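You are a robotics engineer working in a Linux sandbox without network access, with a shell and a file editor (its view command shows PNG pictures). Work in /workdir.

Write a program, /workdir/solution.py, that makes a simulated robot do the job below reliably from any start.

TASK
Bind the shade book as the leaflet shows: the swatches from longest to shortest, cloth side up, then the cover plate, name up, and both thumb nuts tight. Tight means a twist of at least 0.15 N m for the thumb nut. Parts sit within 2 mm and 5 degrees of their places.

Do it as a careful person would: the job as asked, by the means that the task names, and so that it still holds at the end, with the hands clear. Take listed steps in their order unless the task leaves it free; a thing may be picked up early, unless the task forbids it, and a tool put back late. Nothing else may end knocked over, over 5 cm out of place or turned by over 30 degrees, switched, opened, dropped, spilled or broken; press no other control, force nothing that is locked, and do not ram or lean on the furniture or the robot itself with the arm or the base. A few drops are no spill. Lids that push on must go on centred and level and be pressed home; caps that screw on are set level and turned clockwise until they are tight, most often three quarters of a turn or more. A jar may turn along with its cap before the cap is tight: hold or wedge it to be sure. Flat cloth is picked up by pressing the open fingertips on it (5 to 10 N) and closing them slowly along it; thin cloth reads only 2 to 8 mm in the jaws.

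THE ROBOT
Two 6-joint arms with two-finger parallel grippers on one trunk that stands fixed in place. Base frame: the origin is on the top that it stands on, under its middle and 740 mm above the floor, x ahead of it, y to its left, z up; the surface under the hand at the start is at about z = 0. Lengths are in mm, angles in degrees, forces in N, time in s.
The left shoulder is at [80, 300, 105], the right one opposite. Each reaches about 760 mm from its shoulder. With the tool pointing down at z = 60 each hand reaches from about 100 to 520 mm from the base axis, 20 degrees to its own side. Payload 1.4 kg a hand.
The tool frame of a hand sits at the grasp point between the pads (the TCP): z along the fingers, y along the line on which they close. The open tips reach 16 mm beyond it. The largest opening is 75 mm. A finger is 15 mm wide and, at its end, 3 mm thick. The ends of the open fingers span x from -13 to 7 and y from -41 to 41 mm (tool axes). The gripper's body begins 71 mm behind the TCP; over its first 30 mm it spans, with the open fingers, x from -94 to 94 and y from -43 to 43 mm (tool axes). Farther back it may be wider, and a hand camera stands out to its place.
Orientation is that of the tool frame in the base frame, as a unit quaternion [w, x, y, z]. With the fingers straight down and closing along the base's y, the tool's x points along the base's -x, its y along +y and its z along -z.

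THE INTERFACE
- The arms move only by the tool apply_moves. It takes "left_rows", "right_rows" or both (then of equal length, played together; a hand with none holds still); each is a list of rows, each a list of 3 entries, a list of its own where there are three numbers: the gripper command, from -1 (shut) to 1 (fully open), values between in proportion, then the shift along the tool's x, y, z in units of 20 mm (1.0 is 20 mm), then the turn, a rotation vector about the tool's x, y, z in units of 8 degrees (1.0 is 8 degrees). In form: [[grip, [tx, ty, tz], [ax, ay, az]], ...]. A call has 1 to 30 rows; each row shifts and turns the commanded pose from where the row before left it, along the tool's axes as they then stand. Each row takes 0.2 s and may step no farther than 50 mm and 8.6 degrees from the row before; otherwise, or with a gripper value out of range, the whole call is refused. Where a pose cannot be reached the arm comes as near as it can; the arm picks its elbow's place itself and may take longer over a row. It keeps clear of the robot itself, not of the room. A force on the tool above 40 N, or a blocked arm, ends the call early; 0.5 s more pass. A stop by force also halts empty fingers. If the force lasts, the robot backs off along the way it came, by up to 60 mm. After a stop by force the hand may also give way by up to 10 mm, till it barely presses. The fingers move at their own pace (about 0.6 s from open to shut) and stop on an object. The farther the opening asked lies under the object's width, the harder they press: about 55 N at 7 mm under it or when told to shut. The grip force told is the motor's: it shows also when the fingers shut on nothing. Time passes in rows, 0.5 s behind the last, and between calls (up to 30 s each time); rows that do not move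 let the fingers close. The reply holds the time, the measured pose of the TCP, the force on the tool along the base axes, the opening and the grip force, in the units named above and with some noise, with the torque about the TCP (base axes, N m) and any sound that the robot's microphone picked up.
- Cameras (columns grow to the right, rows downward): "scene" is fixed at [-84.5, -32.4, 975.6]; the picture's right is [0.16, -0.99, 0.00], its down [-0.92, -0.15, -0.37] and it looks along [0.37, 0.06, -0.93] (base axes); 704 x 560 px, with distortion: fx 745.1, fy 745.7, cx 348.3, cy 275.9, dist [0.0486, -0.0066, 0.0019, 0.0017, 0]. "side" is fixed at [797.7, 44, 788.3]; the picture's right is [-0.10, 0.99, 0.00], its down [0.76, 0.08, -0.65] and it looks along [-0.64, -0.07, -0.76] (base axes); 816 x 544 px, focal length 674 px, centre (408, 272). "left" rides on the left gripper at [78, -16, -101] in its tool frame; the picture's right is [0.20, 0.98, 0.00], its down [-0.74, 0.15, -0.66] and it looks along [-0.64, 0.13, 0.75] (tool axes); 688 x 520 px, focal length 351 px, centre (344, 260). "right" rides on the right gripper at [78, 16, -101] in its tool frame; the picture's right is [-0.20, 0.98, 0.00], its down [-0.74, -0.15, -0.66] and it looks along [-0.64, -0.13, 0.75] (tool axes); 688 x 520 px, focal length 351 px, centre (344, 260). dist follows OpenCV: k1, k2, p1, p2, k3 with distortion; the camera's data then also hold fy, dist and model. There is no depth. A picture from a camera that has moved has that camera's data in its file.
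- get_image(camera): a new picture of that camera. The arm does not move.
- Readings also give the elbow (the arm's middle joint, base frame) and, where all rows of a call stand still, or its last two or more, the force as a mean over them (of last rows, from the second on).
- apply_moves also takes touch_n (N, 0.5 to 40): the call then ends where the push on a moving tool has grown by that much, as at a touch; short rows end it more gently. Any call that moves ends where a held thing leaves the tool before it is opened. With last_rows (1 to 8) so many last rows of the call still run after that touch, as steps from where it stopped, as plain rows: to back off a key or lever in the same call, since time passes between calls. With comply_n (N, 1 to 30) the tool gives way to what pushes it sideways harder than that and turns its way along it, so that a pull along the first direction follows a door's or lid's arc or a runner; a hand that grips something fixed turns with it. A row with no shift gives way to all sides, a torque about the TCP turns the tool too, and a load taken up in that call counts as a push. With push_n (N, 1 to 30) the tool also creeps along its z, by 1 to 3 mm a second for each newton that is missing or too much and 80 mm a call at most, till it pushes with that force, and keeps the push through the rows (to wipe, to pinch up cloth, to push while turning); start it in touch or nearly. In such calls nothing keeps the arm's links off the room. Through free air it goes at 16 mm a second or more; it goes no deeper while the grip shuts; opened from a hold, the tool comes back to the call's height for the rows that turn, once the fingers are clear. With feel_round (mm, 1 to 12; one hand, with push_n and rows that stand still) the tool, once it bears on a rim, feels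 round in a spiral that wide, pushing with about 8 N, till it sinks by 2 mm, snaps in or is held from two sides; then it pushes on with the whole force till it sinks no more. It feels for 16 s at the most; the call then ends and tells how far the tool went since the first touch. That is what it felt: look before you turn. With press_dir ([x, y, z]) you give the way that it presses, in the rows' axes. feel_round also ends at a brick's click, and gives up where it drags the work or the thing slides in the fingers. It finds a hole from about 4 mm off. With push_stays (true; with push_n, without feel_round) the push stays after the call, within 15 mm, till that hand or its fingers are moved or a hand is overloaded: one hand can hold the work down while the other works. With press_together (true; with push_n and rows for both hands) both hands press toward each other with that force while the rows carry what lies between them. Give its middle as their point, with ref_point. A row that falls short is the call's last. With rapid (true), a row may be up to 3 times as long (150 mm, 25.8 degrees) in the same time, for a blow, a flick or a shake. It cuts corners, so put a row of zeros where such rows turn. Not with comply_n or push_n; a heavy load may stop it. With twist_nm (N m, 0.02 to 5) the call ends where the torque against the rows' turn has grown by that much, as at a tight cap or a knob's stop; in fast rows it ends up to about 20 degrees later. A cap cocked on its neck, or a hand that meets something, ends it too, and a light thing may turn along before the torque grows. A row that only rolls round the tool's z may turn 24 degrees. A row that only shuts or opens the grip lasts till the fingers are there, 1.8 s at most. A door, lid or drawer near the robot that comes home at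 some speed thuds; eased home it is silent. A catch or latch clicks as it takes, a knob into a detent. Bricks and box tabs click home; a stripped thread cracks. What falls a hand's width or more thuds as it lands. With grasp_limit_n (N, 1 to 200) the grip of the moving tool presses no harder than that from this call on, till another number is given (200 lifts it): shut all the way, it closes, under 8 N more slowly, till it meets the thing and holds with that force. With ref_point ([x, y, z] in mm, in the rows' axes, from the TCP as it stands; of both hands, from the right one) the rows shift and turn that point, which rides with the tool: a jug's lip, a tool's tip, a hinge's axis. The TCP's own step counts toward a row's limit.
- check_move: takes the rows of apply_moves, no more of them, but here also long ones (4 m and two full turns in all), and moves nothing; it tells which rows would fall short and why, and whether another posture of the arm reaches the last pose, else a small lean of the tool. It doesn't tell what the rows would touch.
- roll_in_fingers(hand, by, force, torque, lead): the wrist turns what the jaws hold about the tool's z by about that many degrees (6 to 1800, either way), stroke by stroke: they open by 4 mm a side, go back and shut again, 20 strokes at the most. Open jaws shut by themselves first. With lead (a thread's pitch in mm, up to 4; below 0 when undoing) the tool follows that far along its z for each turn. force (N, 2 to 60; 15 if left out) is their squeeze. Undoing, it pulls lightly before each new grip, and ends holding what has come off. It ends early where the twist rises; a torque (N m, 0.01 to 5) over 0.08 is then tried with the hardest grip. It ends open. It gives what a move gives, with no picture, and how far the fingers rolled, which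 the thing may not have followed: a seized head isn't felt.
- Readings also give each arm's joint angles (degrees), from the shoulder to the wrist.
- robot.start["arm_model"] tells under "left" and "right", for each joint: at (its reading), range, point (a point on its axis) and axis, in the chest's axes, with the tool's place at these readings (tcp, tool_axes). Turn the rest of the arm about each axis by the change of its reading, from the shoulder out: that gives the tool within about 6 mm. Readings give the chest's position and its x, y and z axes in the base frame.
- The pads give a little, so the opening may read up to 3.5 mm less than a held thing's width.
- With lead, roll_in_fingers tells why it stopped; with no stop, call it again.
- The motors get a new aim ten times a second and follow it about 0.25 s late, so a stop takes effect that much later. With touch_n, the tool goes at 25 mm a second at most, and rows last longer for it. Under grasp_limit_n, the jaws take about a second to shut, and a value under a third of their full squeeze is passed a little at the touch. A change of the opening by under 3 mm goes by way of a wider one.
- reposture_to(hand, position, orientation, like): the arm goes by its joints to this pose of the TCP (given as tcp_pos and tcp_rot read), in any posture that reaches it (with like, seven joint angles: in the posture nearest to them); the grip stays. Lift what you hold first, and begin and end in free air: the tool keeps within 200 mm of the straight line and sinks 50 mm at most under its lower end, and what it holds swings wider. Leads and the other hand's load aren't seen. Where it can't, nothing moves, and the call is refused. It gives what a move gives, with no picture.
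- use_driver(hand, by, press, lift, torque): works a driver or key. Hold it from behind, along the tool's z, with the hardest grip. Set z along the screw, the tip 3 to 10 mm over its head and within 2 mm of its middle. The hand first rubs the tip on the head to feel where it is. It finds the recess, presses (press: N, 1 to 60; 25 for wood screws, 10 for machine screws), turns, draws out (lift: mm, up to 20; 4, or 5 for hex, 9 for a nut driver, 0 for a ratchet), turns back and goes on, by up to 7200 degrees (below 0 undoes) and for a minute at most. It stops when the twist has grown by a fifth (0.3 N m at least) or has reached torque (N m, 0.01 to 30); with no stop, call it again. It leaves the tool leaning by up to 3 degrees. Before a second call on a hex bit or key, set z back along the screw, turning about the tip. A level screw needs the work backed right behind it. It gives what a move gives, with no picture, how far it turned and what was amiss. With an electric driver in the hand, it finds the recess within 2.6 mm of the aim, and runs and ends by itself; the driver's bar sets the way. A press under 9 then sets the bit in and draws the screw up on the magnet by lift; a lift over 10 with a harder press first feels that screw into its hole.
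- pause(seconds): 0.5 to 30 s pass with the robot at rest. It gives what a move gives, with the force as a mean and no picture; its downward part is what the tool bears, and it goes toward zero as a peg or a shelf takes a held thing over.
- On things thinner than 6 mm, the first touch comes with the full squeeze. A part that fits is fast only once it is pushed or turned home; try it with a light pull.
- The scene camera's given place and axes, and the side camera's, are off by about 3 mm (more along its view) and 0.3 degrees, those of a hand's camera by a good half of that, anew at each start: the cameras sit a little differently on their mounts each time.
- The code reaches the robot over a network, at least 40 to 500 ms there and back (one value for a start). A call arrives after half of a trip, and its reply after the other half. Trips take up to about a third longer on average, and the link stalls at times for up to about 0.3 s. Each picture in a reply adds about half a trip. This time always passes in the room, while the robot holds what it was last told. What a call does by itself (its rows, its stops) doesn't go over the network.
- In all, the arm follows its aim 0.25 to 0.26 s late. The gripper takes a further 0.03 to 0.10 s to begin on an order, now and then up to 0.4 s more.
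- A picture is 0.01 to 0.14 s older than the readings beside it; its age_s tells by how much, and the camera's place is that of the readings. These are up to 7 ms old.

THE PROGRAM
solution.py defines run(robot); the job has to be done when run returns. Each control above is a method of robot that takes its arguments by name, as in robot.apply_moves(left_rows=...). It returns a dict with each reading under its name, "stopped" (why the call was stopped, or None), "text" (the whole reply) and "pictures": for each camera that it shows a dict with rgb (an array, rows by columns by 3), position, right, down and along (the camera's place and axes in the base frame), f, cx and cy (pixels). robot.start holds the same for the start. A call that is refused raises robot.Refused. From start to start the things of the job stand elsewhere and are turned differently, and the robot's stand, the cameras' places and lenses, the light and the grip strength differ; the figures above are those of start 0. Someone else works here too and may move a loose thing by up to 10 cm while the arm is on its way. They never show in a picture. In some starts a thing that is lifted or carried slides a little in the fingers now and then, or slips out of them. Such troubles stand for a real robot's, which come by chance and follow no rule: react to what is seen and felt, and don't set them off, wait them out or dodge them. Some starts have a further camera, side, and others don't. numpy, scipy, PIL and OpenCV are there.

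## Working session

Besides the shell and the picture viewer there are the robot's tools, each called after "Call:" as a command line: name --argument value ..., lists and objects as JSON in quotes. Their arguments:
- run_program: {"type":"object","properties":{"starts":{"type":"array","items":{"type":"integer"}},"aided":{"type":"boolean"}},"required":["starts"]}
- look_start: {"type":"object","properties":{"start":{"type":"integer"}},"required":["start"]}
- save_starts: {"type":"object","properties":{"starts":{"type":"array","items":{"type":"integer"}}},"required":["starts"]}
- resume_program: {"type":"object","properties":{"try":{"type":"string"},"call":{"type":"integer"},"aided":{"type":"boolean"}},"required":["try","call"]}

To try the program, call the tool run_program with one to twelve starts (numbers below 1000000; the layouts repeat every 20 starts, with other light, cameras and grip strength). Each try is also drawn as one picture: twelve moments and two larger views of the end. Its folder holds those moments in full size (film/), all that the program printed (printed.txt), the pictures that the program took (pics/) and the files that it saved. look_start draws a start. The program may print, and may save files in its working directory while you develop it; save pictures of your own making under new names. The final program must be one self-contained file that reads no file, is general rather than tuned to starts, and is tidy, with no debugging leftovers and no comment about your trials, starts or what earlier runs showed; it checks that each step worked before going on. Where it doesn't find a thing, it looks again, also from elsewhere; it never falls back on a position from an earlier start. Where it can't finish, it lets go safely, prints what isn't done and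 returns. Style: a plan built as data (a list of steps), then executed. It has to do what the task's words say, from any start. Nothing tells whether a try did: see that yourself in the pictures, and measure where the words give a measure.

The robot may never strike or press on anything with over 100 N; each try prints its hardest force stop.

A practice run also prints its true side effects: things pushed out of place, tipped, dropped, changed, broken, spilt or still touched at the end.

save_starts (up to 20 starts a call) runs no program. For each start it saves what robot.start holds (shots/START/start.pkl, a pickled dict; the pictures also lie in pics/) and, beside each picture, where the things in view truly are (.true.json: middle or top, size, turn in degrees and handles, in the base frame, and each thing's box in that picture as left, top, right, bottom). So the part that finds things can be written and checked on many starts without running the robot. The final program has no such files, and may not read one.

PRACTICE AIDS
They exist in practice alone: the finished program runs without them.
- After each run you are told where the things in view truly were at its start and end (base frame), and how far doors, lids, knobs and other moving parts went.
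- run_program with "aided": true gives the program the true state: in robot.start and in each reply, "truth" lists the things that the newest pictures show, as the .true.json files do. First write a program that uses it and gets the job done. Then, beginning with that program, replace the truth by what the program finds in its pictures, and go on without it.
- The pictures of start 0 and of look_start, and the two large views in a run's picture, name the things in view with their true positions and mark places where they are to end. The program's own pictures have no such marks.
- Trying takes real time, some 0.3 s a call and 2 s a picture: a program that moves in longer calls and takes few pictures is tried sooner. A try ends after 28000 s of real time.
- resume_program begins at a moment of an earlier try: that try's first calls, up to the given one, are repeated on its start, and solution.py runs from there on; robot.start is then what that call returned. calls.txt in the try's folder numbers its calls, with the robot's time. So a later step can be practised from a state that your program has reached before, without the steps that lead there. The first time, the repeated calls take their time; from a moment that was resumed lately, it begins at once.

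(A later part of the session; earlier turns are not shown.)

Call:
run_program --starts '[60,67,73,74,77,79,63,76,78,65,75,61]' --aided true

```text
start 60: the program ran to its end; ended at 1299 s after 756 calls; force stops 0; side effects: none; picture: runs/017_start60/film.png
truly, at the start (base frame, mm): blue swatch middle [287.0, -160.0, 22.0], turned -90.0 degrees; red swatch middle [298.0, 310.0, 22.0], turned -90.0 degrees; green swatch middle [309.0, 130.0, 22.0], turned -90.0 degrees; black swatch middle [355.0, 220.0, 22.0], turned -90.0 degrees; yellow swatch middle [366.0, -70.0, 22.0], turned -90.0 degrees; pink swatch middle [206.0, -70.0, 22.0], turned -90.0 degrees; teal swatch middle [197.0, 220.0, 22.0], turned -90.0 degrees; cover plate middle [374.0, -250.0, 22.0], turned -90.0 degrees; thumb nut middle [132.0, -217.0, 18.0], turned 0.0 degrees; thumb nut middle [282.0, -314.0, 12.0], turned 176.0 degrees; shade book leaflet middle [572.0, 47.0, 133.0], turned -90.0 degrees; shade book back middle [285.0, 30.0, 34.0], turned -90.0 degrees; shade book board middle [290.0, 30.0, 10.0], turned -90.0 degrees
truly, at the end (base frame, mm): blue swatch middle [285.0, 30.0, 24.0], turned -91.0 degrees; red swatch middle [296.0, 30.0, 27.0], turned -91.0 degrees; green swatch middle [307.0, 30.0, 30.0], turned -91.0 degrees; black swatch middle [318.0, 30.0, 33.0], turned -91.0 degrees; yellow swatch middle [329.0, 30.0, 36.0], turned -91.0 degrees; pink swatch middle [340.0, 29.0, 39.0], turned -91.0 degrees; teal swatch middle [351.0, 29.0, 42.0], turned -91.0 degrees; cover plate middle [363.0, 29.0, 46.0], turned -90.0 degrees; thumb nut middle [389.0, 29.0, 54.0], turned -107.0 degrees; thumb nut middle [337.0, 29.0, 55.0], turned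 -172.0 degrees; shade book back middle [284.0, 30.0, 34.0], turned -91.0 degrees; shade book board middle [290.0, 30.0, 10.0], turned -90.0 degrees
bind green - stopped in row 9 (left hand): the held thing left the tool; the commanded pose is now the measured one
fasten far - stopped in row 9 (right hand): the held thing left the tool; the commanded pose is now the measured one
fasten near - the nut slipped from the fingers
clearing the right hand - stopped in row 1 (right hand): the held thing left the tool; the commanded pose is now the measured one
fasten near - the near nut does not get tight
The book is bound and both nuts are tight.

start 67: the program ran to its end; ended at 995 s after 439 calls; force stops 0; side effects: none; picture: runs/017_start67/film.png
truly, at the start (base frame, mm): blue swatch middle [337.0, -160.0, 22.0], turned -90.0 degrees; red swatch middle [348.0, 310.0, 22.0], turned -90.0 degrees; green swatch middle [359.0, 130.0, 22.0], turned -90.0 degrees; black swatch middle [405.0, 220.0, 22.0], turned -90.0 degrees; yellow swatch middle [416.0, -70.0, 22.0], turned -90.0 degrees; pink swatch middle [256.0, -70.0, 22.0], turned -90.0 degrees; teal swatch middle [247.0, 220.0, 22.0], turned -90.0 degrees; cover plate middle [424.0, -250.0, 22.0], turned -90.0 degrees; thumb nut middle [164.0, -6.0, 12.0], turned 89.0 degrees; thumb nut middle [211.0, -223.0, 18.0], turned 87.0 degrees; shade book back middle [335.0, 30.0, 34.0], turned -90.0 degrees; shade book board middle [340.0, 30.0, 10.0], turned -90.0 degrees; shade book leaflet middle [616.0, 34.0, 133.0], turned -90.0 degrees
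truly, at the end (base frame, mm): blue swatch middle [335.0, 29.0, 24.0], turned -90.0 degrees; red swatch middle [346.0, 29.0, 27.0], turned -90.0 degrees; green swatch middle [357.0, 30.0, 30.0], turned -90.0 degrees; black swatch middle [369.0, 30.0, 33.0], turned -91.0 degrees; yellow swatch middle [379.0, 29.0, 36.0], turned -90.0 degrees; pink swatch middle [391.0, 30.0, 39.0], turned -91.0 degrees; teal swatch middle [401.0, 30.0, 42.0], turned -90.0 degrees; cover plate middle [413.0, 30.0, 46.0], turned -90.0 degrees; thumb nut middle [387.0, 29.0, 55.0], turned 166.0 degrees; thumb nut middle [439.0, 29.0, 55.0], turned 46.0 degrees; shade book back middle [334.0, 30.0, 34.0], turned -91.0 degrees; shade book board middle [340.0, 30.0, 10.0], turned -90.0 degrees
The book is bound and both nuts are tight.

start 73: the program ran to its end; ended at 1109 s after 452 calls; force stops 0; side effects: none; picture: runs/017_start73/film.png
truly, at the start (base frame, mm): blue swatch middle [337.0, -210.0, 22.0], turned -90.0 degrees; red swatch middle [348.0, 260.0, 22.0], turned -90.0 degrees; green swatch middle [359.0, 80.0, 22.0], turned -90.0 degrees; black swatch middle [405.0, 170.0, 22.0], turned -90.0 degrees; yellow swatch middle [416.0, -120.0, 22.0], turned -90.0 degrees; pink swatch middle [256.0, -120.0, 22.0], turned -90.0 degrees; teal swatch middle [247.0, 170.0, 22.0], turned -90.0 degrees; cover plate middle [424.0, -300.0, 22.0], turned -90.0 degrees; thumb nut middle [148.0, -163.0, 7.0], turned 9.0 degrees; thumb nut middle [137.0, -314.0, 7.0], turned 147.0 degrees; shade book back middle [335.0, -20.0, 34.0], turned -90.0 degrees; shade book board middle [340.0, -20.0, 10.0], turned -90.0 degrees; shade book leaflet middle [615.0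, -39.0, 133.0], turned -91.0 degrees
truly, at the end (base frame, mm): blue swatch middle [336.0, -21.0, 24.0], turned -90.0 degrees; red swatch middle [347.0, -21.0, 27.0], turned -90.0 degrees; green swatch middle [358.0, -21.0, 30.0], turned -90.0 degrees; black swatch middle [369.0, -21.0, 33.0], turned -90.0 degrees; yellow swatch middle [380.0, -21.0, 36.0], turned -90.0 degrees; pink swatch middle [391.0, -21.0, 39.0], turned -90.0 degrees; teal swatch middle [402.0, -21.0, 42.0], turned -90.0 degrees; cover plate middle [413.0, -21.0, 46.0], turned -89.0 degrees; thumb nut middle [387.0, -21.0, 55.0], turned -87.0 degrees; thumb nut middle [439.0, -21.0, 55.0], turned 60.0 degrees; shade book back middle [334.0, -21.0, 34.0], turned -90.0 degrees; shade book board middle [340.0, -20.0, 10.0], turned -90.0 degrees
fasten near - stopped in row 13 (right hand): the held thing left the tool; the commanded pose is now the measured one
The book is bound and both nuts are tight.

start 74: the program ran to its end; ended at 957 s after 419 calls; force stops 0; side effects: none; picture: runs/017_start74/film.png
truly, at the start (base frame, mm): blue swatch middle [337.0, -210.0, 22.0], turned -90.0 degrees; red swatch middle [348.0, 260.0, 22.0], turned -90.0 degrees; green swatch middle [359.0, 80.0, 22.0], turned -90.0 degrees; black swatch middle [405.0, 170.0, 22.0], turned -90.0 degrees; yellow swatch middle [416.0, -120.0, 22.0], turned -90.0 degrees; pink swatch middle [256.0, -120.0, 22.0], turned -90.0 degrees; teal swatch middle [247.0, 170.0, 22.0], turned -90.0 degrees; cover plate middle [424.0, -300.0, 22.0], turned -90.0 degrees; thumb nut middle [220.0, -396.0, 7.0], turned 100.0 degrees; thumb nut middle [151.0, -304.0, 7.0], turned 89.0 degrees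; shade book back middle [335.0, -20.0, 34.0], turned -90.0 degrees; shade book board middle [340.0, -20.0, 10.0], turned -90.0 degrees; shade book leaflet middle [615.0, -20.0, 133.0], turned -90.0 degrees
truly, at the end (base frame, mm): blue swatch middle [336.0, -20.0, 24.0], turned -91.0 degrees; red swatch middle [347.0, -20.0, 27.0], turned -91.0 degrees; green swatch middle [358.0, -20.0, 30.0], turned -91.0 degrees; black swatch middle [369.0, -20.0, 33.0], turned -91.0 degrees; yellow swatch middle [380.0, -21.0, 36.0], turned -91.0 degrees; pink swatch middle [391.0, -21.0, 39.0], turned -90.0 degrees; teal swatch middle [402.0, -21.0, 42.0], turned -90.0 degrees; cover plate middle [413.0, -21.0, 46.0], turned -90.0 degrees; thumb nut middle [439.0, -21.0, 55.0], turned 112.0 degrees; thumb nut middle [387.0, -21.0, 55.0], turned 99.0 degrees
The book is bound and both nuts are tight.

start 77: the program ran to its end; ended at 1139 s after 446 calls; force stops 0; side effects: none; picture: runs/017_start77/film.png
truly, at the start (base frame, mm): blue swatch middle [337.0, -210.0, 22.0], turned -90.0 degrees; red swatch middle [348.0, 260.0, 22.0], turned -90.0 degrees; green swatch middle [359.0, 80.0, 22.0], turned -90.0 degrees; black swatch middle [405.0, 170.0, 22.0], turned -90.0 degrees; yellow swatch middle [416.0, -120.0, 22.0], turned -90.0 degrees; pink swatch middle [256.0, -120.0, 22.0], turned -90.0 degrees; teal swatch middle [247.0, 170.0, 22.0], turned -90.0 degrees; cover plate middle [424.0, -300.0, 22.0], turned -90.0 degrees; thumb nut middle [227.0, -392.0, 7.0], turned -9.0 degrees; thumb nut middle [146.0, -322.0, 7.0], turned 32.0 degrees; shade book back middle [335.0, -20.0, 34.0], turned -90.0 degrees; shade book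 board middle [340.0, -20.0, 10.0], turned -90.0 degrees; shade book leaflet middle [621.0, -24.0, 133.0], turned -90.0 degrees
truly, at the end (base frame, mm): blue swatch middle [336.0, -21.0, 24.0], turned -89.0 degrees; red swatch middle [347.0, -21.0, 27.0], turned -90.0 degrees; green swatch middle [358.0, -20.0, 30.0], turned -90.0 degrees; black swatch middle [368.0, -20.0, 33.0], turned -90.0 degrees; yellow swatch middle [379.0, -20.0, 36.0], turned -90.0 degrees; pink swatch middle [390.0, -20.0, 39.0], turned -89.0 degrees; teal swatch middle [401.0, -19.0, 42.0], turned -90.0 degrees; cover plate middle [412.0, -20.0, 46.0], turned -89.0 degrees; thumb nut middle [439.0, -19.0, 55.0], turned -32.0 degrees; thumb nut middle [387.0, -20.0, 55.0], turned -1.0 degrees; shade book back middle [334.0, -20.0, 34.0], turned -90.0 degrees; shade book board middle [340.0, -20.0, 10.0], turned -90.0 degrees
The book is bound and both nuts are tight.

start 79: the simulator could not run this start; take another

start 63: the program ran to its end; ended at 1109 s after 498 calls; force stops 0; side effects: none; picture: runs/017_start63/film.png
truly, at the start (base frame, mm): blue swatch middle [337.0, -210.0, 22.0], turned -90.0 degrees; red swatch middle [348.0, 260.0, 22.0], turned -90.0 degrees; green swatch middle [359.0, 80.0, 22.0], turned -90.0 degrees; black swatch middle [405.0, 170.0, 22.0], turned -90.0 degrees; yellow swatch middle [416.0, -120.0, 22.0], turned -90.0 degrees; pink swatch middle [256.0, -120.0, 22.0], turned -90.0 degrees; teal swatch middle [247.0, 170.0, 22.0], turned -90.0 degrees; cover plate middle [424.0, -300.0, 22.0], turned -90.0 degrees; thumb nut middle [197.0, -362.0, 9.0], turned -28.0 degrees; thumb nut middle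 [334.0, -397.0, 7.0], turned -140.0 degrees; shade book back middle [335.0, -20.0, 34.0], turned -90.0 degrees; shade book board middle [340.0, -20.0, 10.0], turned -90.0 degrees; shade book leaflet middle [619.0, -48.0, 133.0], turned -90.0 degrees
truly, at the end (base frame, mm): blue swatch middle [335.0, -20.0, 24.0], turned -91.0 degrees; red swatch middle [346.0, -20.0, 27.0], turned -90.0 degrees; green swatch middle [357.0, -20.0, 30.0], turned -91.0 degrees; black swatch middle [368.0, -20.0, 33.0], turned -91.0 degrees; yellow swatch middle [379.0, -20.0, 36.0], turned -91.0 degrees; pink swatch middle [390.0, -20.0, 39.0], turned -91.0 degrees; teal swatch middle [401.0, -20.0, 42.0], turned -91.0 degrees; cover plate middle [412.0, -21.0, 46.0], turned -90.0 degrees; thumb nut middle [439.0, -21.0, 54.0], turned -37.0 degrees; thumb nut middle [387.0, -21.0, 55.0], turned 138.0 degrees
fasten near - the fingers find no nut on the near post
The book is bound and both nuts are tight.

start 76: the program ran to its end; ended at 1218 s after 502 calls; force stops 0; side effects: none; picture: runs/017_start76/film.png
truly, at the start (base frame, mm): blue swatch middle [337.0, -160.0, 22.0], turned -90.0 degrees; red swatch middle [348.0, 310.0, 22.0], turned -90.0 degrees; green swatch middle [359.0, 130.0, 22.0], turned -90.0 degrees; black swatch middle [405.0, 220.0, 22.0], turned -90.0 degrees; yellow swatch middle [416.0, -70.0, 22.0], turned -90.0 degrees; pink swatch middle [256.0, -70.0, 22.0], turned -90.0 degrees; teal swatch middle [247.0, 220.0, 22.0], turned -90.0 degrees; cover plate middle [424.0, -250.0, 22.0], turned -90.0 degrees; thumb nut middle [339.0, -244.0, 18.0], turned -115.0 degrees; thumb nut middle [249.0, -310.0, 9.0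], turned -70.0 degrees; shade book back middle [335.0, 30.0, 34.0], turned -90.0 degrees; shade book board middle [340.0, 30.0, 10.0], turned -90.0 degrees; shade book leaflet middle [616.0, 22.0, 133.0], turned -89.0 degrees
truly, at the end (base frame, mm): blue swatch middle [338.0, 30.0, 24.0], turned -90.0 degrees; red swatch middle [349.0, 30.0, 27.0], turned -90.0 degrees; green swatch middle [360.0, 30.0, 30.0], turned -91.0 degrees; black swatch middle [371.0, 30.0, 33.0], turned -90.0 degrees; yellow swatch middle [381.0, 30.0, 36.0], turned -91.0 degrees; pink swatch middle [392.0, 30.0, 39.0], turned -90.0 degrees; teal swatch middle [404.0, 30.0, 42.0], turned -91.0 degrees; cover plate middle [414.0, 29.0, 46.0], turned -90.0 degrees; thumb nut middle [441.0, 29.0, 55.0], turned -145.0 degrees; thumb nut middle [389.0, 30.0, 55.0], turned 155.0 degrees; shade book back middle [336.0, 30.0, 34.0], turned -91.0 degrees; shade book board middle [340.0, 30.0, 10.0], turned -90.0 degrees
The book is bound and both nuts are tight.

start 78: the program ran to its end; ended at 1055 s after 431 calls; force stops 0; side effects: none; picture: runs/017_start78/film.png
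truly, at the start (base frame, mm): blue swatch middle [337.0, -210.0, 22.0], turned -90.0 degrees; red swatch middle [348.0, 260.0, 22.0], turned -90.0 degrees; green swatch middle [359.0, 80.0, 22.0], turned -90.0 degrees; black swatch middle [405.0, 170.0, 22.0], turned -90.0 degrees; yellow swatch middle [416.0, -120.0, 22.0], turned -90.0 degrees; pink swatch middle [256.0, -120.0, 22.0], turned -90.0 degrees; teal swatch middle [247.0, 170.0, 22.0], turned -90.0 degrees; cover plate middle [424.0, -300.0, 22.0], turned -90.0 degrees; thumb nut middle [171.0, -375.0, 7.0], turned -158.0 degrees; thumb nut middle [475.0, -362.0, 9.0], turned -55.0 degrees; shade book back middle [335.0, -20.0, 34.0], turned -90.0 degrees; shade book board middle [340.0, -20.0, 10.0], turned -90.0 degrees; shade book leaflet middle [618.0, -25.0, 133.0], turned -89.0 degrees
truly, at the end (base frame, mm): blue swatch middle [337.0, -21.0, 24.0], turned -90.0 degrees; red swatch middle [348.0, -21.0, 27.0], turned -91.0 degrees; green swatch middle [359.0, -20.0, 30.0], turned -91.0 degrees; black swatch middle [370.0, -20.0, 33.0], turned -91.0 degrees; yellow swatch middle [381.0, -21.0, 36.0], turned -91.0 degrees; pink swatch middle [392.0, -21.0, 39.0], turned -91.0 degrees; teal swatch middle [403.0, -21.0, 42.0], turned -91.0 degrees; cover plate middle [413.0, -21.0, 46.0], turned -90.0 degrees; thumb nut middle [440.0, -21.0, 55.0], turned -108.0 degrees; thumb nut middle [388.0, -21.0, 55.0], turned -63.0 degrees; shade book back middle [335.0, -20.0, 34.0], turned -91.0 degrees; shade book board middle [340.0, -20.0, 10.0], turned -90.0 degrees
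The book is bound and both nuts are tight.

start 65: the program ran to its end; ended at 1040 s after 511 calls; force stops 0; side effects: none; picture: runs/017_start65/film.png
truly, at the start (base frame, mm): blue swatch middle [337.0, -110.0, 22.0], turned -90.0 degrees; red swatch middle [348.0, 360.0, 22.0], turned -90.0 degrees; green swatch middle [359.0, 180.0, 22.0], turned -90.0 degrees; black swatch middle [405.0, 270.0, 22.0], turned -90.0 degrees; yellow swatch middle [416.0, -20.0, 22.0], turned -90.0 degrees; pink swatch middle [256.0, -20.0, 22.0], turned -90.0 degrees; teal swatch middle [247.0, 270.0, 22.0], turned -90.0 degrees; cover plate middle [424.0, -200.0, 22.0], turned -90.0 degrees; thumb nut middle [161.0, -198.0, 7.0], turned 123.0 degrees; thumb nut middle [158.0, -257.0, 7.0], turned -28.0 degrees; shade book back middle [335.0, 80.0, 34.0], turned -90.0 degrees; shade book board middle [340.0, 80.0, 10.0], turned -90.0 degrees; shade book leaflet middle [615.0, 80.0, 133.0], turned -90.0 degrees
truly, at the end (base frame, mm): blue swatch middle [338.0, 79.0, 24.0], turned -90.0 degrees; red swatch middle [348.0, 80.0, 27.0], turned -90.0 degrees; green swatch middle [360.0, 80.0, 30.0], turned -90.0 degrees; black swatch middle [370.0, 80.0, 33.0], turned -91.0 degrees; yellow swatch middle [381.0, 79.0, 36.0], turned -91.0 degrees; pink swatch middle [392.0, 79.0, 39.0], turned -90.0 degrees; teal swatch middle [403.0, 79.0, 42.0], turned -90.0 degrees; cover plate middle [414.0, 79.0, 46.0], turned -90.0 degrees; thumb nut middle [389.0, 79.0, 55.0], turned 52.0 degrees; thumb nut middle [441.0, 79.0, 55.0], turned -148.0 degrees; shade book back middle [336.0, 79.0, 34.0], turned -90.0 degrees; shade book board middle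 [340.0, 80.0, 10.0], turned -90.0 degrees
The book is bound and both nuts are tight.

start 75: the program ran to its end; ended at 1131 s after 498 calls; force stops 0; side effects: none; picture: runs/017_start75/film.png
truly, at the start (base frame, mm): blue swatch middle [337.0, -210.0, 22.0], turned -90.0 degrees; red swatch middle [348.0, 260.0, 22.0], turned -90.0 degrees; green swatch middle [359.0, 80.0, 22.0], turned -90.0 degrees; black swatch middle [405.0, 170.0, 22.0], turned -90.0 degrees; yellow swatch middle [416.0, -120.0, 22.0], turned -90.0 degrees; pink swatch middle [256.0, -120.0, 22.0], turned -90.0 degrees; teal swatch middle [247.0, 170.0, 22.0], turned -90.0 degrees; cover plate middle [424.0, -300.0, 22.0], turned -90.0 degrees; thumb nut middle [461.0, -384.0, 7.0], turned -70.0 degrees; thumb nut middle [146.0, -228.0, 7.0], turned -126.0 degrees; shade book back middle [335.0, -20.0, 34.0], turned -90.0 degrees; shade book board middle [340.0, -20.0, 10.0], turned -90.0 degrees; shade book leaflet middle [615.0, -20.0, 133.0], turned -90.0 degrees
truly, at the end (base frame, mm): blue swatch middle [336.0, -20.0, 24.0], turned -91.0 degrees; red swatch middle [347.0, -19.0, 27.0], turned -91.0 degrees; green swatch middle [358.0, -19.0, 30.0], turned -91.0 degrees; black swatch middle [369.0, -20.0, 33.0], turned -91.0 degrees; yellow swatch middle [380.0, -20.0, 36.0], turned -91.0 degrees; pink swatch middle [391.0, -20.0, 39.0], turned -91.0 degrees; teal swatch middle [402.0, -20.0, 42.0], turned -91.0 degrees; cover plate middle [413.0, -21.0, 46.0], turned -90.0 degrees; thumb nut middle [439.0, -21.0, 55.0], turned -110.0 degrees; thumb nut middle [387.0, -21.0, 55.0], turned -8.0 degrees; shade book back middle [334.0, -20.0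, 34.0], turned -91.0 degrees; shade book board middle [340.0, -20.0, 10.0], turned -90.0 degrees
fasten near - stopped in row 14 (right hand): the held thing left the tool; the commanded pose is now the measured one
The book is bound and both nuts are tight.

start 61: the program ran to its end; ended at 957 s after 406 calls; force stops 0; side effects: none; picture: runs/017_start61/film.png
truly, at the start (base frame, mm): blue swatch middle [287.0, -210.0, 22.0], turned -90.0 degrees; red swatch middle [298.0, 260.0, 22.0], turned -90.0 degrees; green swatch middle [309.0, 80.0, 22.0], turned -90.0 degrees; black swatch middle [355.0, 170.0, 22.0], turned -90.0 degrees; yellow swatch middle [366.0, -120.0, 22.0], turned -90.0 degrees; pink swatch middle [206.0, -120.0, 22.0], turned -90.0 degrees; teal swatch middle [197.0, 170.0, 22.0], turned -90.0 degrees; cover plate middle [374.0, -300.0, 22.0], turned -90.0 degrees; thumb nut middle [270.0, -364.0, 7.0], turned 61.0 degrees; thumb nut middle [184.0, -398.0, 7.0], turned 85.0 degrees; shade book leaflet middle [568.0, -44.0, 133.0], turned -91.0 degrees; shade book back middle [285.0, -20.0, 34.0], turned -90.0 degrees; shade book board middle [290.0, -20.0, 10.0], turned -90.0 degrees
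truly, at the end (base frame, mm): blue swatch middle [286.0, -20.0, 24.0], turned -91.0 degrees; red swatch middle [297.0, -20.0, 27.0], turned -91.0 degrees; green swatch middle [308.0, -20.0, 30.0], turned -91.0 degrees; black swatch middle [319.0, -20.0, 33.0], turned -91.0 degrees; yellow swatch middle [330.0, -20.0, 36.0], turned -91.0 degrees; pink swatch middle [341.0, -21.0, 39.0], turned -91.0 degrees; teal swatch middle [352.0, -21.0, 42.0], turned -91.0 degrees; cover plate middle [363.0, -21.0, 46.0], turned -90.0 degrees; thumb nut middle [389.0, -21.0, 55.0], turned 136.0 degrees; thumb nut middle [337.0, -21.0, 55.0], turned 86.0 degrees; shade book back middle [284.0, -20.0, 34.0], turned -91.0 degrees
The book is bound and both nuts are tight.
```

```bash
cd /workdir; grep -H real runs/017*/out.txt | cut -c1-120; for r in runs/017*; do echo == $r; grep -E "TROUBLE|STOP|CHECK |CRASH|Traceback|UNSURE|TEXT" $r/out.txt | cut -c1-190; done; ls runs/017_start79
```

```text
runs/017_start60/out.txt:[756|p80|1299s] real 2106.69 cpu 100.41
runs/017_start61/out.txt:[406|p58|956s] real 1223.33 cpu 30.72
runs/017_start63/out.txt:[498|p64|1109s] real 1483.17 cpu 35.09
runs/017_start65/out.txt:[511|p61|1040s] real 1375.77 cpu 67.36
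runs/017_start67/out.txt:[439|p59|994s] real 1267.74 cpu 35.88
runs/017_start73/out.txt:[452|p61|1109s] real 1486.07 cpu 47.59
runs/017_start74/out.txt:[419|p57|957s] real 1294.5 cpu 61.63
runs/017_start75/out.txt:[498|p56|1131s] real 1490.16 cpu 54.01
runs/017_start76/out.txt:[502|p72|1218s] real 1602.47 cpu 42.45
runs/017_start77/out.txt:[445|p60|1139s] real 1444.89 cpu 40.67
runs/017_start78/out.txt:[431|p53|1055s] real 1431.3 cpu 32.97
== runs/017_start60
[47|p12|94s] STOP apply_moves stopped in row 9 (left hand): the held thing left the tool; the commanded pose is now the measured one
[47|p12|94s] TROUBLE bind ('green',) stopped in row 9 (left hand): the held thing left the tool; the commanded pose is now the measured one
[190|p47|358s] CHECK  20, 21, 22, 23, 24, 25 (row 13: the arm would meet the other arm; short by 16.0 mm and 2.0 degrees; no clear posture reaches the last pose from here)
[191|p47|358s] CHECK  20, 21, 22, 23, 24, 25 (row 13: the arm would meet the other arm; short by 12.0 mm and 2.0 degrees; no clear posture reaches the last pose from here)
[192|p47|358s] CHECK  20, 21, 22, 23, 24, 25 (row 13: the arm would meet the other arm; short by 18.0 mm and 2.0 degrees; no clear posture reaches the last pose from here)
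[193|p47|358s] CHECK  20, 21, 22, 23, 24, 25 (row 14: the arm would meet the other arm; short by 39.0 mm and 4.0 degrees; no clear posture reaches the last pose from here)
[194|p47|358s] CHECK , 20, 21, 22, 23, 24, 25 (row 13: the arm would meet the other arm; short by 8.0 mm and 1.0 degrees; no clear posture reaches the last pose from here)
[195|p47|358s] CHECK  20, 21, 22, 23, 24, 25 (row 13: the arm would meet the other arm; short by 16.0 mm and 2.0 degrees; no clear posture reaches the last pose from here)
[196|p47|358s] CHECK  20, 21, 22, 23, 24, 25 (row 14: the arm would meet the other arm; short by 57.0 mm and 5.0 degrees; no clear posture reaches the last pose from here)
[197|p47|358s] CHECK  20, 21, 22, 23, 24, 25 (row 13: the arm would meet the other arm; short by 21.0 mm and 2.0 degrees; no clear posture reaches the last pose from here)
[198|p47|358s] CHECK , 20, 21, 22, 23, 24, 25 (row 13: the arm would meet the other arm; short by 5.0 mm and 1.0 degrees; no clear posture reaches the last pose from here)
[199|p47|358s] CHECK  20, 21, 22, 23, 24, 25 (row 13: the arm would meet the other arm; short by 12.0 mm and 2.0 degrees; no clear posture reaches the last pose from here)
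[200|p47|358s] CHECK  20, 21, 22, 23, 24, 25 (row 13: the arm would meet the other arm; short by 19.0 mm and 2.0 degrees; no clear posture reaches the last pose from here)
[201|p47|358s] CHECK  20, 21, 22, 23, 24, 25 (row 13: the arm would meet the other arm; short by 17.0 mm and 2.0 degrees; no clear posture reaches the last pose from here)
[202|p47|358s] CHECK  20, 21, 22, 23, 24, 25 (row 14: the arm would meet the other arm; short by 59.0 mm and 5.0 degrees; no clear posture reaches the last pose from here)
[203|p47|358s] CHECK , 20, 21, 22, 23, 24, 25 (row 13: the arm would meet the other arm; short by 8.0 mm and 1.0 degrees; no clear posture reaches the last pose from here)
[204|p47|358s] CHECK  20, 21, 22, 23, 24, 25 (row 13: the arm would meet the other arm; short by 24.0 mm and 2.0 degrees; no clear posture reaches the last pose from here)
[205|p47|358s] CHECK  20, 21, 22, 23, 24, 25 (row 13: the arm would meet the other arm; short by 13.0 mm and 2.0 degrees; no clear posture reaches the last pose from here)
[206|p47|358s] CHECK  21, 22, 23, 24, 25, 26 (row 14: the arm would meet the other arm; short by 52.0 mm and 4.0 degrees; no clear posture reaches the last pose from here)
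[207|p47|358s] CHECK , 20, 21, 22, 23, 24, 25 (row 13: the arm would meet the other arm; short by 4.0 mm and 1.0 degrees; no clear posture reaches the last pose from here)
[208|p47|358s] CHECK  20, 21, 22, 23, 24, 25 (row 13: the arm would meet the other arm; short by 12.0 mm and 1.0 degrees; no clear posture reaches the last pose from here)
[209|p47|358s] CHECK , 20, 21, 22, 23, 24, 25 (row 13: the arm would meet the other arm; short by 9.0 mm and 2.0 degrees; no clear posture reaches the last pose from here)
[210|p47|358s] CHECK  20, 21, 22, 23, 24, 25 (row 13: the arm would meet the other arm; short by 24.0 mm and 2.0 degrees; no clear posture reaches the last pose from here)
[211|p47|358s] CHECK 20, 21, 22, 23, 24, 25 (row 14: the arm would meet the other arm; short by 63.0 mm and 12.0 degrees; no clear posture reaches the last pose from here)
[212|p47|358s] CHECK  20, 21, 22, 23, 24, 25 (row 13: the arm would meet the other arm; short by 16.0 mm and 2.0 degrees; no clear posture reaches the last pose from here)
[213|p47|358s] CHECK  20, 21, 22, 23, 24, 25 (row 13: the arm would meet the other arm; short by 12.0 mm and 2.0 degrees; no clear posture reaches the last pose from here)
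[214|p47|358s] CHECK  20, 21, 22, 23, 24, 25 (row 13: the arm would meet the other arm; short by 18.0 mm and 2.0 degrees; no clear posture reaches the last pose from here)
[215|p47|358s] CHECK  20, 21, 22, 23, 24, 25 (row 14: the arm would meet the other arm; short by 39.0 mm and 4.0 degrees; no clear posture reaches the last pose from here)
[216|p47|358s] CHECK , 20, 21, 22, 23, 24, 25 (row 13: the arm would meet the other arm; short by 8.0 mm and 1.0 degrees; no clear posture reaches the last pose from here)
[217|p47|358s] CHECK  20, 21, 22, 23, 24, 25 (row 13: the arm would meet the other arm; short by 16.0 mm and 2.0 degrees; no clear posture reaches the last pose from here)
[218|p47|358s] CHECK  20, 21, 22, 23, 24, 25 (row 14: the arm would meet the other arm; short by 57.0 mm and 5.0 degrees; no clear posture reaches the last pose from here)
[219|p47|358s] CHECK  20, 21, 22, 23, 24, 25 (row 13: the arm would meet the other arm; short by 21.0 mm and 2.0 degrees; no clear posture reaches the last pose from here)
[220|p47|358s] CHECK , 20, 21, 22, 23, 24, 25 (row 13: the arm would meet the other arm; short by 5.0 mm and 1.0 degrees; no clear posture reaches the last pose from here)
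[221|p47|358s] CHECK  20, 21, 22, 23, 24, 25 (row 13: the arm would meet the other arm; short by 12.0 mm and 2.0 degrees; no clear posture reaches the last pose from here)
[222|p47|358s] CHECK  20, 21, 22, 23, 24, 25 (row 13: the arm would meet the other arm; short by 19.0 mm and 2.0 degrees; no clear posture reaches the last pose from here)
[223|p47|358s] CHECK  20, 21, 22, 23, 24, 25 (row 13: the arm would meet the other arm; short by 17.0 mm and 2.0 degrees; no clear posture reaches the last pose from here)
[224|p47|358s] CHECK  20, 21, 22, 23, 24, 25 (row 14: the arm would meet the other arm; short by 59.0 mm and 5.0 degrees; no clear posture reaches the last pose from here)
[225|p47|358s] CHECK , 20, 21, 22, 23, 24, 25 (row 13: the arm would meet the other arm; short by 8.0 mm and 1.0 degrees; no clear posture reaches the last pose from here)
[226|p47|358s] CHECK  20, 21, 22, 23, 24, 25 (row 13: the arm would meet the other arm; short by 24.0 mm and 2.0 degrees; no clear posture reaches the last pose from here)
[227|p47|358s] CHECK  20, 21, 22, 23, 24, 25 (row 13: the arm would meet the other arm; short by 13.0 mm and 2.0 degrees; no clear posture reaches the last pose from here)
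[228|p47|358s] CHECK  21, 22, 23, 24, 25, 26 (row 14: the arm would meet the other arm; short by 52.0 mm and 4.0 degrees; no clear posture reaches the last pose from here)
[229|p47|358s] CHECK , 20, 21, 22, 23, 24, 25 (row 13: the arm would meet the other arm; short by 4.0 mm and 1.0 degrees; no clear posture reaches the last pose from here)
[230|p47|358s] CHECK  20, 21, 22, 23, 24, 25 (row 13: the arm would meet the other arm; short by 12.0 mm and 1.0 degrees; no clear posture reaches the last pose from here)
[231|p47|358s] CHECK , 20, 21, 22, 23, 24, 25 (row 13: the arm would meet the other arm; short by 9.0 mm and 2.0 degrees; no clear posture reaches the last pose from here)
[232|p47|358s] CHECK  20, 21, 22, 23, 24, 25 (row 13: the arm would meet the other arm; short by 24.0 mm and 2.0 degrees; no clear posture reaches the last pose from here)
[233|p47|358s] CHECK 20, 21, 22, 23, 24, 25 (row 14: the arm would meet the other arm; short by 63.0 mm and 12.0 degrees; no clear posture reaches the last pose from here)
[234|p47|358s] CHECK  20, 21, 22, 23, 24, 25 (row 13: the arm would meet the other arm; short by 23.0 mm and 3.0 degrees; no clear posture reaches the last pose from here)
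[235|p47|358s] CHECK  20, 21, 22, 23, 24, 25 (row 13: the arm would meet the other arm; short by 19.0 mm and 3.0 degrees; no clear posture reaches the last pose from here)
[236|p47|358s] CHECK  20, 21, 22, 23, 24, 25 (row 13: the arm would meet the other arm; short by 21.0 mm and 3.0 degrees; no clear posture reaches the last pose from here)
[237|p47|358s] CHECK  20, 21, 22, 23, 24, 25 (row 13: the arm would meet the other arm; short by 24.0 mm and 3.0 degrees; no clear posture reaches the last pose from here)
[238|p47|358s] CHECK  20, 21, 22, 23, 24, 25 (row 13: the arm would meet the other arm; short by 23.0 mm and 4.0 degrees; no clear posture reaches the last pose from here)
[239|p47|358s] CHECK  20, 21, 22, 23, 24, 25 (row 13: the arm would meet the other arm; short by 22.0 mm and 3.0 degrees; no clear posture reaches the last pose from here)
[240|p47|358s] CHECK  20, 21, 22, 23, 24, 25 (row 13: the arm would meet the other arm; short by 24.0 mm and 3.0 degrees; no clear posture reaches the last pose from here)
[241|p47|358s] CHECK  20, 21, 22, 23, 24, 25 (row 13: the arm would meet the other arm; short by 24.0 mm and 3.0 degrees; no clear posture reaches the last pose from here)
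[242|p47|358s] CHECK  20, 21, 22, 23, 24, 25 (row 14: the arm would meet the other arm; short by 58.0 mm and 6.0 degrees; no clear posture reaches the last pose from here)
[243|p47|358s] CHECK  20, 21, 22, 23, 24, 25 (row 13: the arm would meet the other arm; short by 28.0 mm and 5.0 degrees; no clear posture reaches the last pose from here)
[244|p47|358s] CHECK  20, 21, 22, 23, 24, 25 (row 13: the arm would meet the other arm; short by 26.0 mm and 4.0 degrees; no clear posture reaches the last pose from here)
[245|p47|358s] CHECK  20, 21, 22, 23, 24, 25 (row 13: the arm would meet the other arm; short by 25.0 mm and 4.0 degrees; no clear posture reaches the last pose from here)
[246|p47|358s] CHECK  20, 21, 22, 23, 24, 25 (row 13: the arm would meet the other arm; short by 26.0 mm and 4.0 degrees; no clear posture reaches the last pose from here)
[247|p47|358s] CHECK  20, 21, 22, 23, 24, 25 (row 13: the arm would meet the other arm; short by 27.0 mm and 3.0 degrees; no clear posture reaches the last pose from here)
[248|p47|358s] CHECK  20, 21, 22, 23, 24, 25 (row 13: the arm would meet the other arm; short by 29.0 mm and 5.0 degrees; no clear posture reaches the last pose from here)
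[249|p47|358s] CHECK  20, 21, 22, 23, 24, 25 (row 13: the arm would meet the other arm; short by 27.0 mm and 5.0 degrees; no clear posture reaches the last pose from here)
[250|p47|358s] CHECK  20, 21, 22, 23, 24, 25 (row 13: the arm would meet the other arm; short by 26.0 mm and 4.0 degrees; no clear posture reaches the last pose from here)
[251|p47|358s] CHECK  21, 22, 23, 24, 25, 26 (row 14: the arm would meet the other arm; short by 44.0 mm and 4.0 degrees; no clear posture reaches the last pose from here)
[252|p47|358s] CHECK  20, 21, 22, 23, 24, 25 (row 13: the arm would meet the other arm; short by 27.0 mm and 5.0 degrees; no clear posture reaches the last pose from here)
[253|p47|358s] CHECK  20, 21, 22, 23, 24, 25 (row 13: the arm would meet the other arm; short by 26.0 mm and 5.0 degrees; no clear posture reaches the last pose from here)
[254|p47|358s] CHECK  19, 20, 21, 22, 23, 24 (row 13: the arm would meet the other arm; short by 35.0 mm and 7.0 degrees; no clear posture reaches the last pose from here)
[255|p47|358s] CHECK  20, 21, 22, 23, 24, 25 (row 13: the arm would meet the other arm; short by 26.0 mm and 5.0 degrees; no clear posture reaches the last pose from here)
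[256|p47|358s] CHECK  20, 21, 22, 23, 24, 25 (row 13: the arm would meet the other arm; short by 33.0 mm and 7.0 degrees; no clear posture reaches the last pose from here)
[257|p47|358s] CHECK m and 2.0 degrees; no clear posture reaches the last pose from here; it does with the tool turned by [-25.0, -15.0, -7.0] degrees about the base axes)
[258|p47|358s] CHECK  19, 20, 21, 22, 23, 24 (row 13: the arm would meet the other arm; short by 34.0 mm and 7.0 degrees; no clear posture reaches the last pose from here)
[259|p47|358s] CHECK  20, 21, 22, 23, 24, 25 (row 13: the arm would meet the other arm; short by 30.0 mm and 6.0 degrees; no clear posture reaches the last pose from here)
[260|p47|358s] CHECK  20, 21, 22, 23, 24, 25 (row 13: the arm would meet the other arm; short by 23.0 mm and 3.0 degrees; no clear posture reaches the last pose from here)
[261|p47|358s] CHECK  20, 21, 22, 23, 24, 25 (row 13: the arm would meet the other arm; short by 19.0 mm and 3.0 degrees; no clear posture reaches the last pose from here)
[262|p47|358s] CHECK  20, 21, 22, 23, 24, 25 (row 13: the arm would meet the other arm; short by 21.0 mm and 3.0 degrees; no clear posture reaches the last pose from here)
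[263|p47|358s] CHECK  20, 21, 22, 23, 24, 25 (row 13: the arm would meet the other arm; short by 24.0 mm and 3.0 degrees; no clear posture reaches the last pose from here)
[264|p47|358s] CHECK  20, 21, 22, 23, 24, 25 (row 13: the arm would meet the other arm; short by 23.0 mm and 4.0 degrees; no clear posture reaches the last pose from here)
[265|p47|358s] CHECK  20, 21, 22, 23, 24, 25 (row 13: the arm would meet the other arm; short by 22.0 mm and 3.0 degrees; no clear posture reaches the last pose from here)
[266|p47|358s] CHECK  20, 21, 22, 23, 24, 25 (row 13: the arm would meet the other arm; short by 24.0 mm and 3.0 degrees; no clear posture reaches the last pose from here)
[267|p47|358s] CHECK  20, 21, 22, 23, 24, 25 (row 13: the arm would meet the other arm; short by 24.0 mm and 3.0 degrees; no clear posture reaches the last pose from here)
[268|p47|358s] CHECK  20, 21, 22, 23, 24, 25 (row 14: the arm would meet the other arm; short by 58.0 mm and 6.0 degrees; no clear posture reaches the last pose from here)
[269|p47|358s] CHECK  20, 21, 22, 23, 24, 25 (row 13: the arm would meet the other arm; short by 28.0 mm and 5.0 degrees; no clear posture reaches the last pose from here)
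[270|p47|358s] CHECK  20, 21, 22, 23, 24, 25 (row 13: the arm would meet the other arm; short by 26.0 mm and 4.0 degrees; no clear posture reaches the last pose from here)
[271|p47|358s] CHECK  20, 21, 22, 23, 24, 25 (row 13: the arm would meet the other arm; short by 25.0 mm and 4.0 degrees; no clear posture reaches the last pose from here)
< truncated lines 98-3559 >
...; short by 12.0 mm and 1.0 degrees; no clear posture reaches the last pose from here)
[3437|p79|1893s] CHECK  14, 15, 16, 17, 18, 19 (row 12: the arm would meet the other arm; short by 42.0 mm and 9.0 degrees; no clear posture reaches the last pose from here)
[3438|p79|1893s] CHECK mm and 12.0 degrees; no clear posture reaches the last pose from here; it does with the tool turned by [-5.0, -13.0, 5.0] degrees about the base axes)
[3439|p79|1893s] CHECK mm and 1.0 degrees; no clear posture reaches the last pose from here; it does with the tool turned by [-11.0, -9.0, -6.0] degrees about the base axes)
[3440|p79|1893s] CHECK mm and 6.0 degrees; no clear posture reaches the last pose from here; it does with the tool turned by [-7.0, -25.0, 15.0] degrees about the base axes)
[3441|p79|1893s] CHECK  16, 17, 18, 19, 20, 21 (row 11: the arm would meet the other arm; short by 46.0 mm and 2.0 degrees; no clear posture reaches the last pose from here)
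[3442|p79|1893s] CHECK 0 mm and 1.0 degrees; no clear posture reaches the last pose from here; it does with the tool turned by [6.0, -12.0, 7.0] degrees about the base axes)
[3443|p79|1893s] CHECK mm and 7.0 degrees; no clear posture reaches the last pose from here; it does with the tool turned by [-7.0, -25.0, 15.0] degrees about the base axes)
[3444|p79|1893s] CHECK 14, 15, 16, 17, 18, 19 (row 12: the arm would meet the other arm; short by 47.0 mm and 14.0 degrees; no clear posture reaches the last pose from here)
[3445|p79|1893s] CHECK mm and 1.0 degrees; no clear posture reaches the last pose from here; it does with the tool turned by [-12.0, -6.0, -7.0] degrees about the base axes)
[3446|p79|1893s] CHECK  mm and 1.0 degrees; no clear posture reaches the last pose from here; it does with the tool turned by [7.0, -25.0, 14.0] degrees about the base axes)
[3447|p79|1893s] CHECK  15, 16, 17, 18, 19, 20 (row 11: the arm would meet the other arm; short by 43.0 mm and 3.0 degrees; no clear posture reaches the last pose from here)
[3448|p79|1893s] CHECK m and 1.0 degrees; no clear posture reaches the last pose from here; it does with the tool turned by [-14.0, -26.0, -4.0] degrees about the base axes)
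[3449|p79|1893s] CHECK  mm and 7.0 degrees; no clear posture reaches the last pose from here; it does with the tool turned by [0.0, -25.0, 17.0] degrees about the base axes)
[3450|p79|1893s] CHECK  14, 15, 16, 17, 18, 19 (row 12: the arm would meet the other arm; short by 27.0 mm and 7.0 degrees; no clear posture reaches the last pose from here)
[3451|p79|1893s] CHECK  14, 15, 16, 17, 18, 19 (row 12: the arm would meet the other arm; short by 42.0 mm and 9.0 degrees; no clear posture reaches the last pose from here)
[3452|p79|1893s] CHECK mm and 10.0 degrees; no clear posture reaches the last pose from here; it does with the tool turned by [-1.0, -14.0, 6.0] degrees about the base axes)
[3453|p79|1893s] CHECK 0 mm and 2.0 degrees; no clear posture reaches the last pose from here; it does with the tool turned by [0.0, -29.0, 9.0] degrees about the base axes)
[3454|p79|1893s] CHECK  mm and 1.0 degrees; no clear posture reaches the last pose from here; it does with the tool turned by [0.0, -26.0, 15.0] degrees about the base axes)
[3455|p79|1893s] CHECK  14, 15, 16, 17, 18, 19 (row 10: the arm would meet the other arm; short by 22.0 mm and 1.0 degrees; no clear posture reaches the last pose from here)
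[3456|p79|1893s] CHECK m and 1.0 degrees; no clear posture reaches the last pose from here; it does with the tool turned by [-10.0, -11.0, -2.0] degrees about the base axes)
[3457|p79|1893s] CHECK 14, 15, 16, 17, 18, 19 (row 12: the arm would meet the other arm; short by 45.0 mm and 11.0 degrees; no clear posture reaches the last pose from here)
[3458|p79|1893s] CHECK  mm and 13.0 degrees; no clear posture reaches the last pose from here; it does with the tool turned by [3.0, -13.0, 6.0] degrees about the base axes)
[3459|p79|1893s] CHECK  13, 14, 15, 16, 17, 18 (row 11: the arm would meet the other arm; short by 32.0 mm and 6.0 degrees; no clear posture reaches the last pose from here)
[3460|p79|1893s] CHECK  mm and 10.0 degrees; no clear posture reaches the last pose from here; it does with the tool turned by [2.0, -13.0, 7.0] degrees about the base axes)
[3461|p79|1893s] CHECK mm and 1.0 degrees; no clear posture reaches the last pose from here; it does with the tool turned by [-10.0, -9.0, -7.0] degrees about the base axes)
[3462|p79|1893s] CHECK  mm and 2.0 degrees; no clear posture reaches the last pose from here; it does with the tool turned by [-8.0, -28.0, 9.0] degrees about the base axes)
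[3463|p79|1893s] CHECK  14, 15, 16, 17, 18, 19 (row 11: the arm would meet the other arm; short by 41.0 mm and 2.0 degrees; no clear posture reaches the last pose from here)
[3464|p79|1893s] CHECK  and 1.0 degrees; no clear posture reaches the last pose from here; it does with the tool turned by [-24.0, -15.0, -10.0] degrees about the base axes)
[3465|p79|1893s] CHECK , 14, 15, 16, 17, 18, 19 (row 11: the arm would meet the other arm; short by 4.0 mm and 1.0 degrees; no clear posture reaches the last pose from here)
[3466|p79|1893s] CHECK  14, 15, 16, 17, 18, 19 (row 12: the arm would meet the other arm; short by 40.0 mm and 9.0 degrees; no clear posture reaches the last pose from here)
[3467|p79|1893s] CHECK  mm and 10.0 degrees; no clear posture reaches the last pose from here; it does with the tool turned by [7.0, -12.0, 7.0] degrees about the base axes)
[3468|p79|1893s] CHECK mm and 6.0 degrees; no clear posture reaches the last pose from here; it does with the tool turned by [15.0, -20.0, 17.0] degrees about the base axes)
[3469|p79|1893s] CHECK mm and 2.0 degrees; no clear posture reaches the last pose from here; it does with the tool turned by [-14.0, -27.0, 1.0] degrees about the base axes)
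[3470|p79|1893s] CHECK  14, 15, 16, 17, 18, 19 (row 10: the arm would meet the other arm; short by 30.0 mm and 1.0 degrees; no clear posture reaches the last pose from here)
[3471|p79|1893s] CHECK , 15, 16, 17, 18, 19, 20 (row 10: the arm would meet the other arm; short by 6.0 mm and 1.0 degrees; another posture of the arm reaches the last pose)
[3472|p79|1893s] CHECK  mm and 2.0 degrees; no clear posture reaches the last pose from here; it does with the tool turned by [7.0, -25.0, 16.0] degrees about the base axes)
[3473|p79|1893s] CHECK 0 mm and 1.0 degrees; no clear posture reaches the last pose from here; it does with the tool turned by [0.0, -14.0, 6.0] degrees about the base axes)
[3474|p79|1893s] CHECK mm and 2.0 degrees; no clear posture reaches the last pose from here; it does with the tool turned by [-7.0, -13.0, -2.0] degrees about the base axes)
[3475|p79|1893s] CHECK , 14, 15, 16, 17, 18, 19 (row 11: the arm would meet the other arm; short by 5.0 mm and 1.0 degrees; no clear posture reaches the last pose from here)
[3476|p79|1893s] CHECK  13, 14, 15, 16, 17, 18 (row 11: the arm would meet the other arm; short by 29.0 mm and 6.0 degrees; no clear posture reaches the last pose from here)
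[3477|p79|1893s] CHECK .0 mm and 9.0 degrees; no clear posture reaches the last pose from here; it does with the tool turned by [9.0, -9.0, 8.0] degrees about the base axes)
[3478|p79|1893s] CHECK 0 mm and 2.0 degrees; no clear posture reaches the last pose from here; it does with the tool turned by [0.0, -14.0, 4.0] degrees about the base axes)
[3479|p79|1893s] CHECK  and 1.0 degrees; no clear posture reaches the last pose from here; it does with the tool turned by [-20.0, -20.0, -10.0] degrees about the base axes)
[3480|p79|1893s] CHECK  mm and 6.0 degrees; no clear posture reaches the last pose from here; it does with the tool turned by [0.0, -25.0, 17.0] degrees about the base axes)
[3481|p79|1893s] CHECK 14, 15, 16, 17, 18, 19 (row 11: the arm would meet the other arm; short by 35.0 mm and 11.0 degrees; no clear posture reaches the last pose from here)
[3482|p79|1893s] CHECK  15, 16, 17, 18, 19, 20 (row 10: the arm would meet the other arm; short by 16.0 mm and 2.0 degrees; another posture of the arm reaches the last pose)
[3483|p79|1893s] CHECK 14, 15, 16, 17, 18, 19 (row 12: the arm would meet the other arm; short by 42.0 mm and 11.0 degrees; no clear posture reaches the last pose from here)
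[3484|p79|1893s] CHECK  mm and 13.0 degrees; no clear posture reaches the last pose from here; it does with the tool turned by [3.0, -13.0, 7.0] degrees about the base axes)
[3485|p79|1893s] CHECK  mm and 6.0 degrees; no clear posture reaches the last pose from here; it does with the tool turned by [9.0, -23.0, 17.0] degrees about the base axes)
[3486|p79|1893s] CHECK  mm and 1.0 degrees; no clear posture reaches the last pose from here; it does with the tool turned by [-3.0, -15.0, 1.0] degrees about the base axes)
[3487|p79|1893s] CHECK , 14, 15, 16, 17, 18, 19 (row 9: the arm would meet the other arm; short by 16.0 mm and 0.0 degrees; no clear posture reaches the last pose from here)
[3488|p79|1893s] CHECK 0 mm and 9.0 degrees; no clear posture reaches the last pose from here; it does with the tool turned by [11.0, -6.0, 8.0] degrees about the base axes)
[3489|p79|1893s] CHECK 0 mm and 2.0 degrees; no clear posture reaches the last pose from here; it does with the tool turned by [7.0, -11.0, 8.0] degrees about the base axes)
[3490|p79|1893s] CHECK  mm and 1.0 degrees; no clear posture reaches the last pose from here; it does with the tool turned by [-4.0, -13.0, 6.0] degrees about the base axes)
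[3491|p79|1893s] CHECK mm and 1.0 degrees; no clear posture reaches the last pose from here; it does with the tool turned by [-12.0, -7.0, -6.0] degrees about the base axes)
[3492|p79|1893s] CHECK  14, 15, 16, 17, 18, 19 (row 11: the arm would meet the other arm; short by 21.0 mm and 6.0 degrees; no clear posture reaches the last pose from here)
[3493|p79|1893s] CHECK  14, 15, 16, 17, 18, 19 (row 12: the arm would meet the other arm; short by 37.0 mm and 9.0 degrees; no clear posture reaches the last pose from here)
[3494|p79|1893s] CHECK  mm and 10.0 degrees; no clear posture reaches the last pose from here; it does with the tool turned by [7.0, -11.0, 8.0] degrees about the base axes)
[3495|p79|1893s] CHECK 0 mm and 3.0 degrees; no clear posture reaches the last pose from here; it does with the tool turned by [4.0, -14.0, 4.0] degrees about the base axes)
[3496|p79|1893s] CHECK  14, 15, 16, 17, 18, 19 (row 10: the arm would meet the other arm; short by 26.0 mm and 1.0 degrees; no clear posture reaches the last pose from here)
[3497|p79|1893s] CHECK 0 mm and 3.0 degrees; no clear posture reaches the last pose from here; it does with the tool turned by [3.0, -12.0, 9.0] degrees about the base axes)
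[3498|p79|1893s] CHECK  mm and 14.0 degrees; no clear posture reaches the last pose from here; it does with the tool turned by [0.0, -13.0, 7.0] degrees about the base axes)
[3499|p79|1893s] CHECK 0 mm and 2.0 degrees; no clear posture reaches the last pose from here; it does with the tool turned by [2.0, -14.0, 4.0] degrees about the base axes)
[3500|p79|1893s] CHECK 14, 15, 16, 17, 18, 19 (row 12: the arm would meet the other arm; short by 40.0 mm and 10.0 degrees; no clear posture reaches the last pose from here)
[3501|p79|1893s] CHECK  14, 15, 16, 17, 18, 19 (row 11: the arm would meet the other arm; short by 23.0 mm and 5.0 degrees; no clear posture reaches the last pose from here)
[3502|p79|1893s] CHECK m and 1.0 degrees; no clear posture reaches the last pose from here; it does with the tool turned by [-19.0, -22.0, -6.0] degrees about the base axes)
[3503|p79|1893s] CHECK , 14, 15, 16, 17, 18, 19 (row 9: the arm would meet the other arm; short by 10.0 mm and 0.0 degrees; no clear posture reaches the last pose from here)
[3504|p79|1893s] CHECK .0 mm and 5.0 degrees; no clear posture reaches the last pose from here; it does with the tool turned by [9.0, -8.0, 8.0] degrees about the base axes)
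[3505|p79|1893s] CHECK 0 mm and 3.0 degrees; no clear posture reaches the last pose from here; it does with the tool turned by [0.0, -14.0, 4.0] degrees about the base axes)
[3506|p79|1893s] CHECK m and 7.0 degrees; no clear posture reaches the last pose from here; it does with the tool turned by [-15.0, -23.0, 12.0] degrees about the base axes)
[3507|p79|1893s] CHECK  and 2.0 degrees; no clear posture reaches the last pose from here; it does with the tool turned by [-19.0, -20.0, -11.0] degrees about the base axes)
[3508|p79|1893s] CHECK 14, 15, 16, 17, 18, 19 (row 11: the arm would meet the other arm; short by 47.0 mm and 14.0 degrees; no clear posture reaches the last pose from here)
[3509|p79|1893s] CHECK  14, 15, 16, 17, 18, 19 (row 12: the arm would meet the other arm; short by 36.0 mm and 9.0 degrees; no clear posture reaches the last pose from here)
[3510|p79|1893s] CHECK 0 mm and 9.0 degrees; no clear posture reaches the last pose from here; it does with the tool turned by [3.0, -12.0, 8.0] degrees about the base axes)
[3511|p79|1893s] CHECK  mm and 1.0 degrees; no clear posture reaches the last pose from here; it does with the tool turned by [-3.0, -15.0, 0.0] degrees about the base axes)
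[3512|p79|1893s] CHECK  15, 16, 17, 18, 19, 20 (row 10: the arm would meet the other arm; short by 14.0 mm and 0.0 degrees; no clear posture reaches the last pose from here)
[3513|p79|1893s] CHECK 0 mm and 3.0 degrees; no clear posture reaches the last pose from here; it does with the tool turned by [6.0, -11.0, 9.0] degrees about the base axes)
[3514|p79|1893s] CHECK m and 15.0 degrees; no clear posture reaches the last pose from here; it does with the tool turned by [-8.0, -26.0, 14.0] degrees about the base axes)
[3515|p79|1893s] CHECK mm and 2.0 degrees; no clear posture reaches the last pose from here; it does with the tool turned by [-11.0, -7.0, -7.0] degrees about the base axes)
[3516|p79|1893s] CHECK  14, 15, 16, 17, 18, 19 (row 11: the arm would meet the other arm; short by 11.0 mm and 3.0 degrees; no clear posture reaches the last pose from here)
[3517|p79|1893s] CHECK  14, 15, 16, 17, 18, 19 (row 12: the arm would meet the other arm; short by 34.0 mm and 8.0 degrees; no clear posture reaches the last pose from here)
[3518|p79|1893s] CHECK  mm and 10.0 degrees; no clear posture reaches the last pose from here; it does with the tool turned by [6.0, -11.0, 9.0] degrees about the base axes)
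[3519|p79|1893s] CHECK 0 mm and 0.0 degrees; no clear posture reaches the last pose from here; it does with the tool turned by [4.0, -14.0, 4.0] degrees about the base axes)
[3520|p79|1893s] CHECK  15, 16, 17, 18, 19, 20 (row 11: the arm would meet the other arm; short by 41.0 mm and 2.0 degrees; no clear posture reaches the last pose from here)
out.txt
pics
printed.txt
solution.py
state_102.pkl
state_121.pkl
state_147.pkl
state_174.pkl
state_24.pkl
state_2849.pkl
state_3.pkl
state_52.pkl
state_66.pkl
state_79.pkl
```

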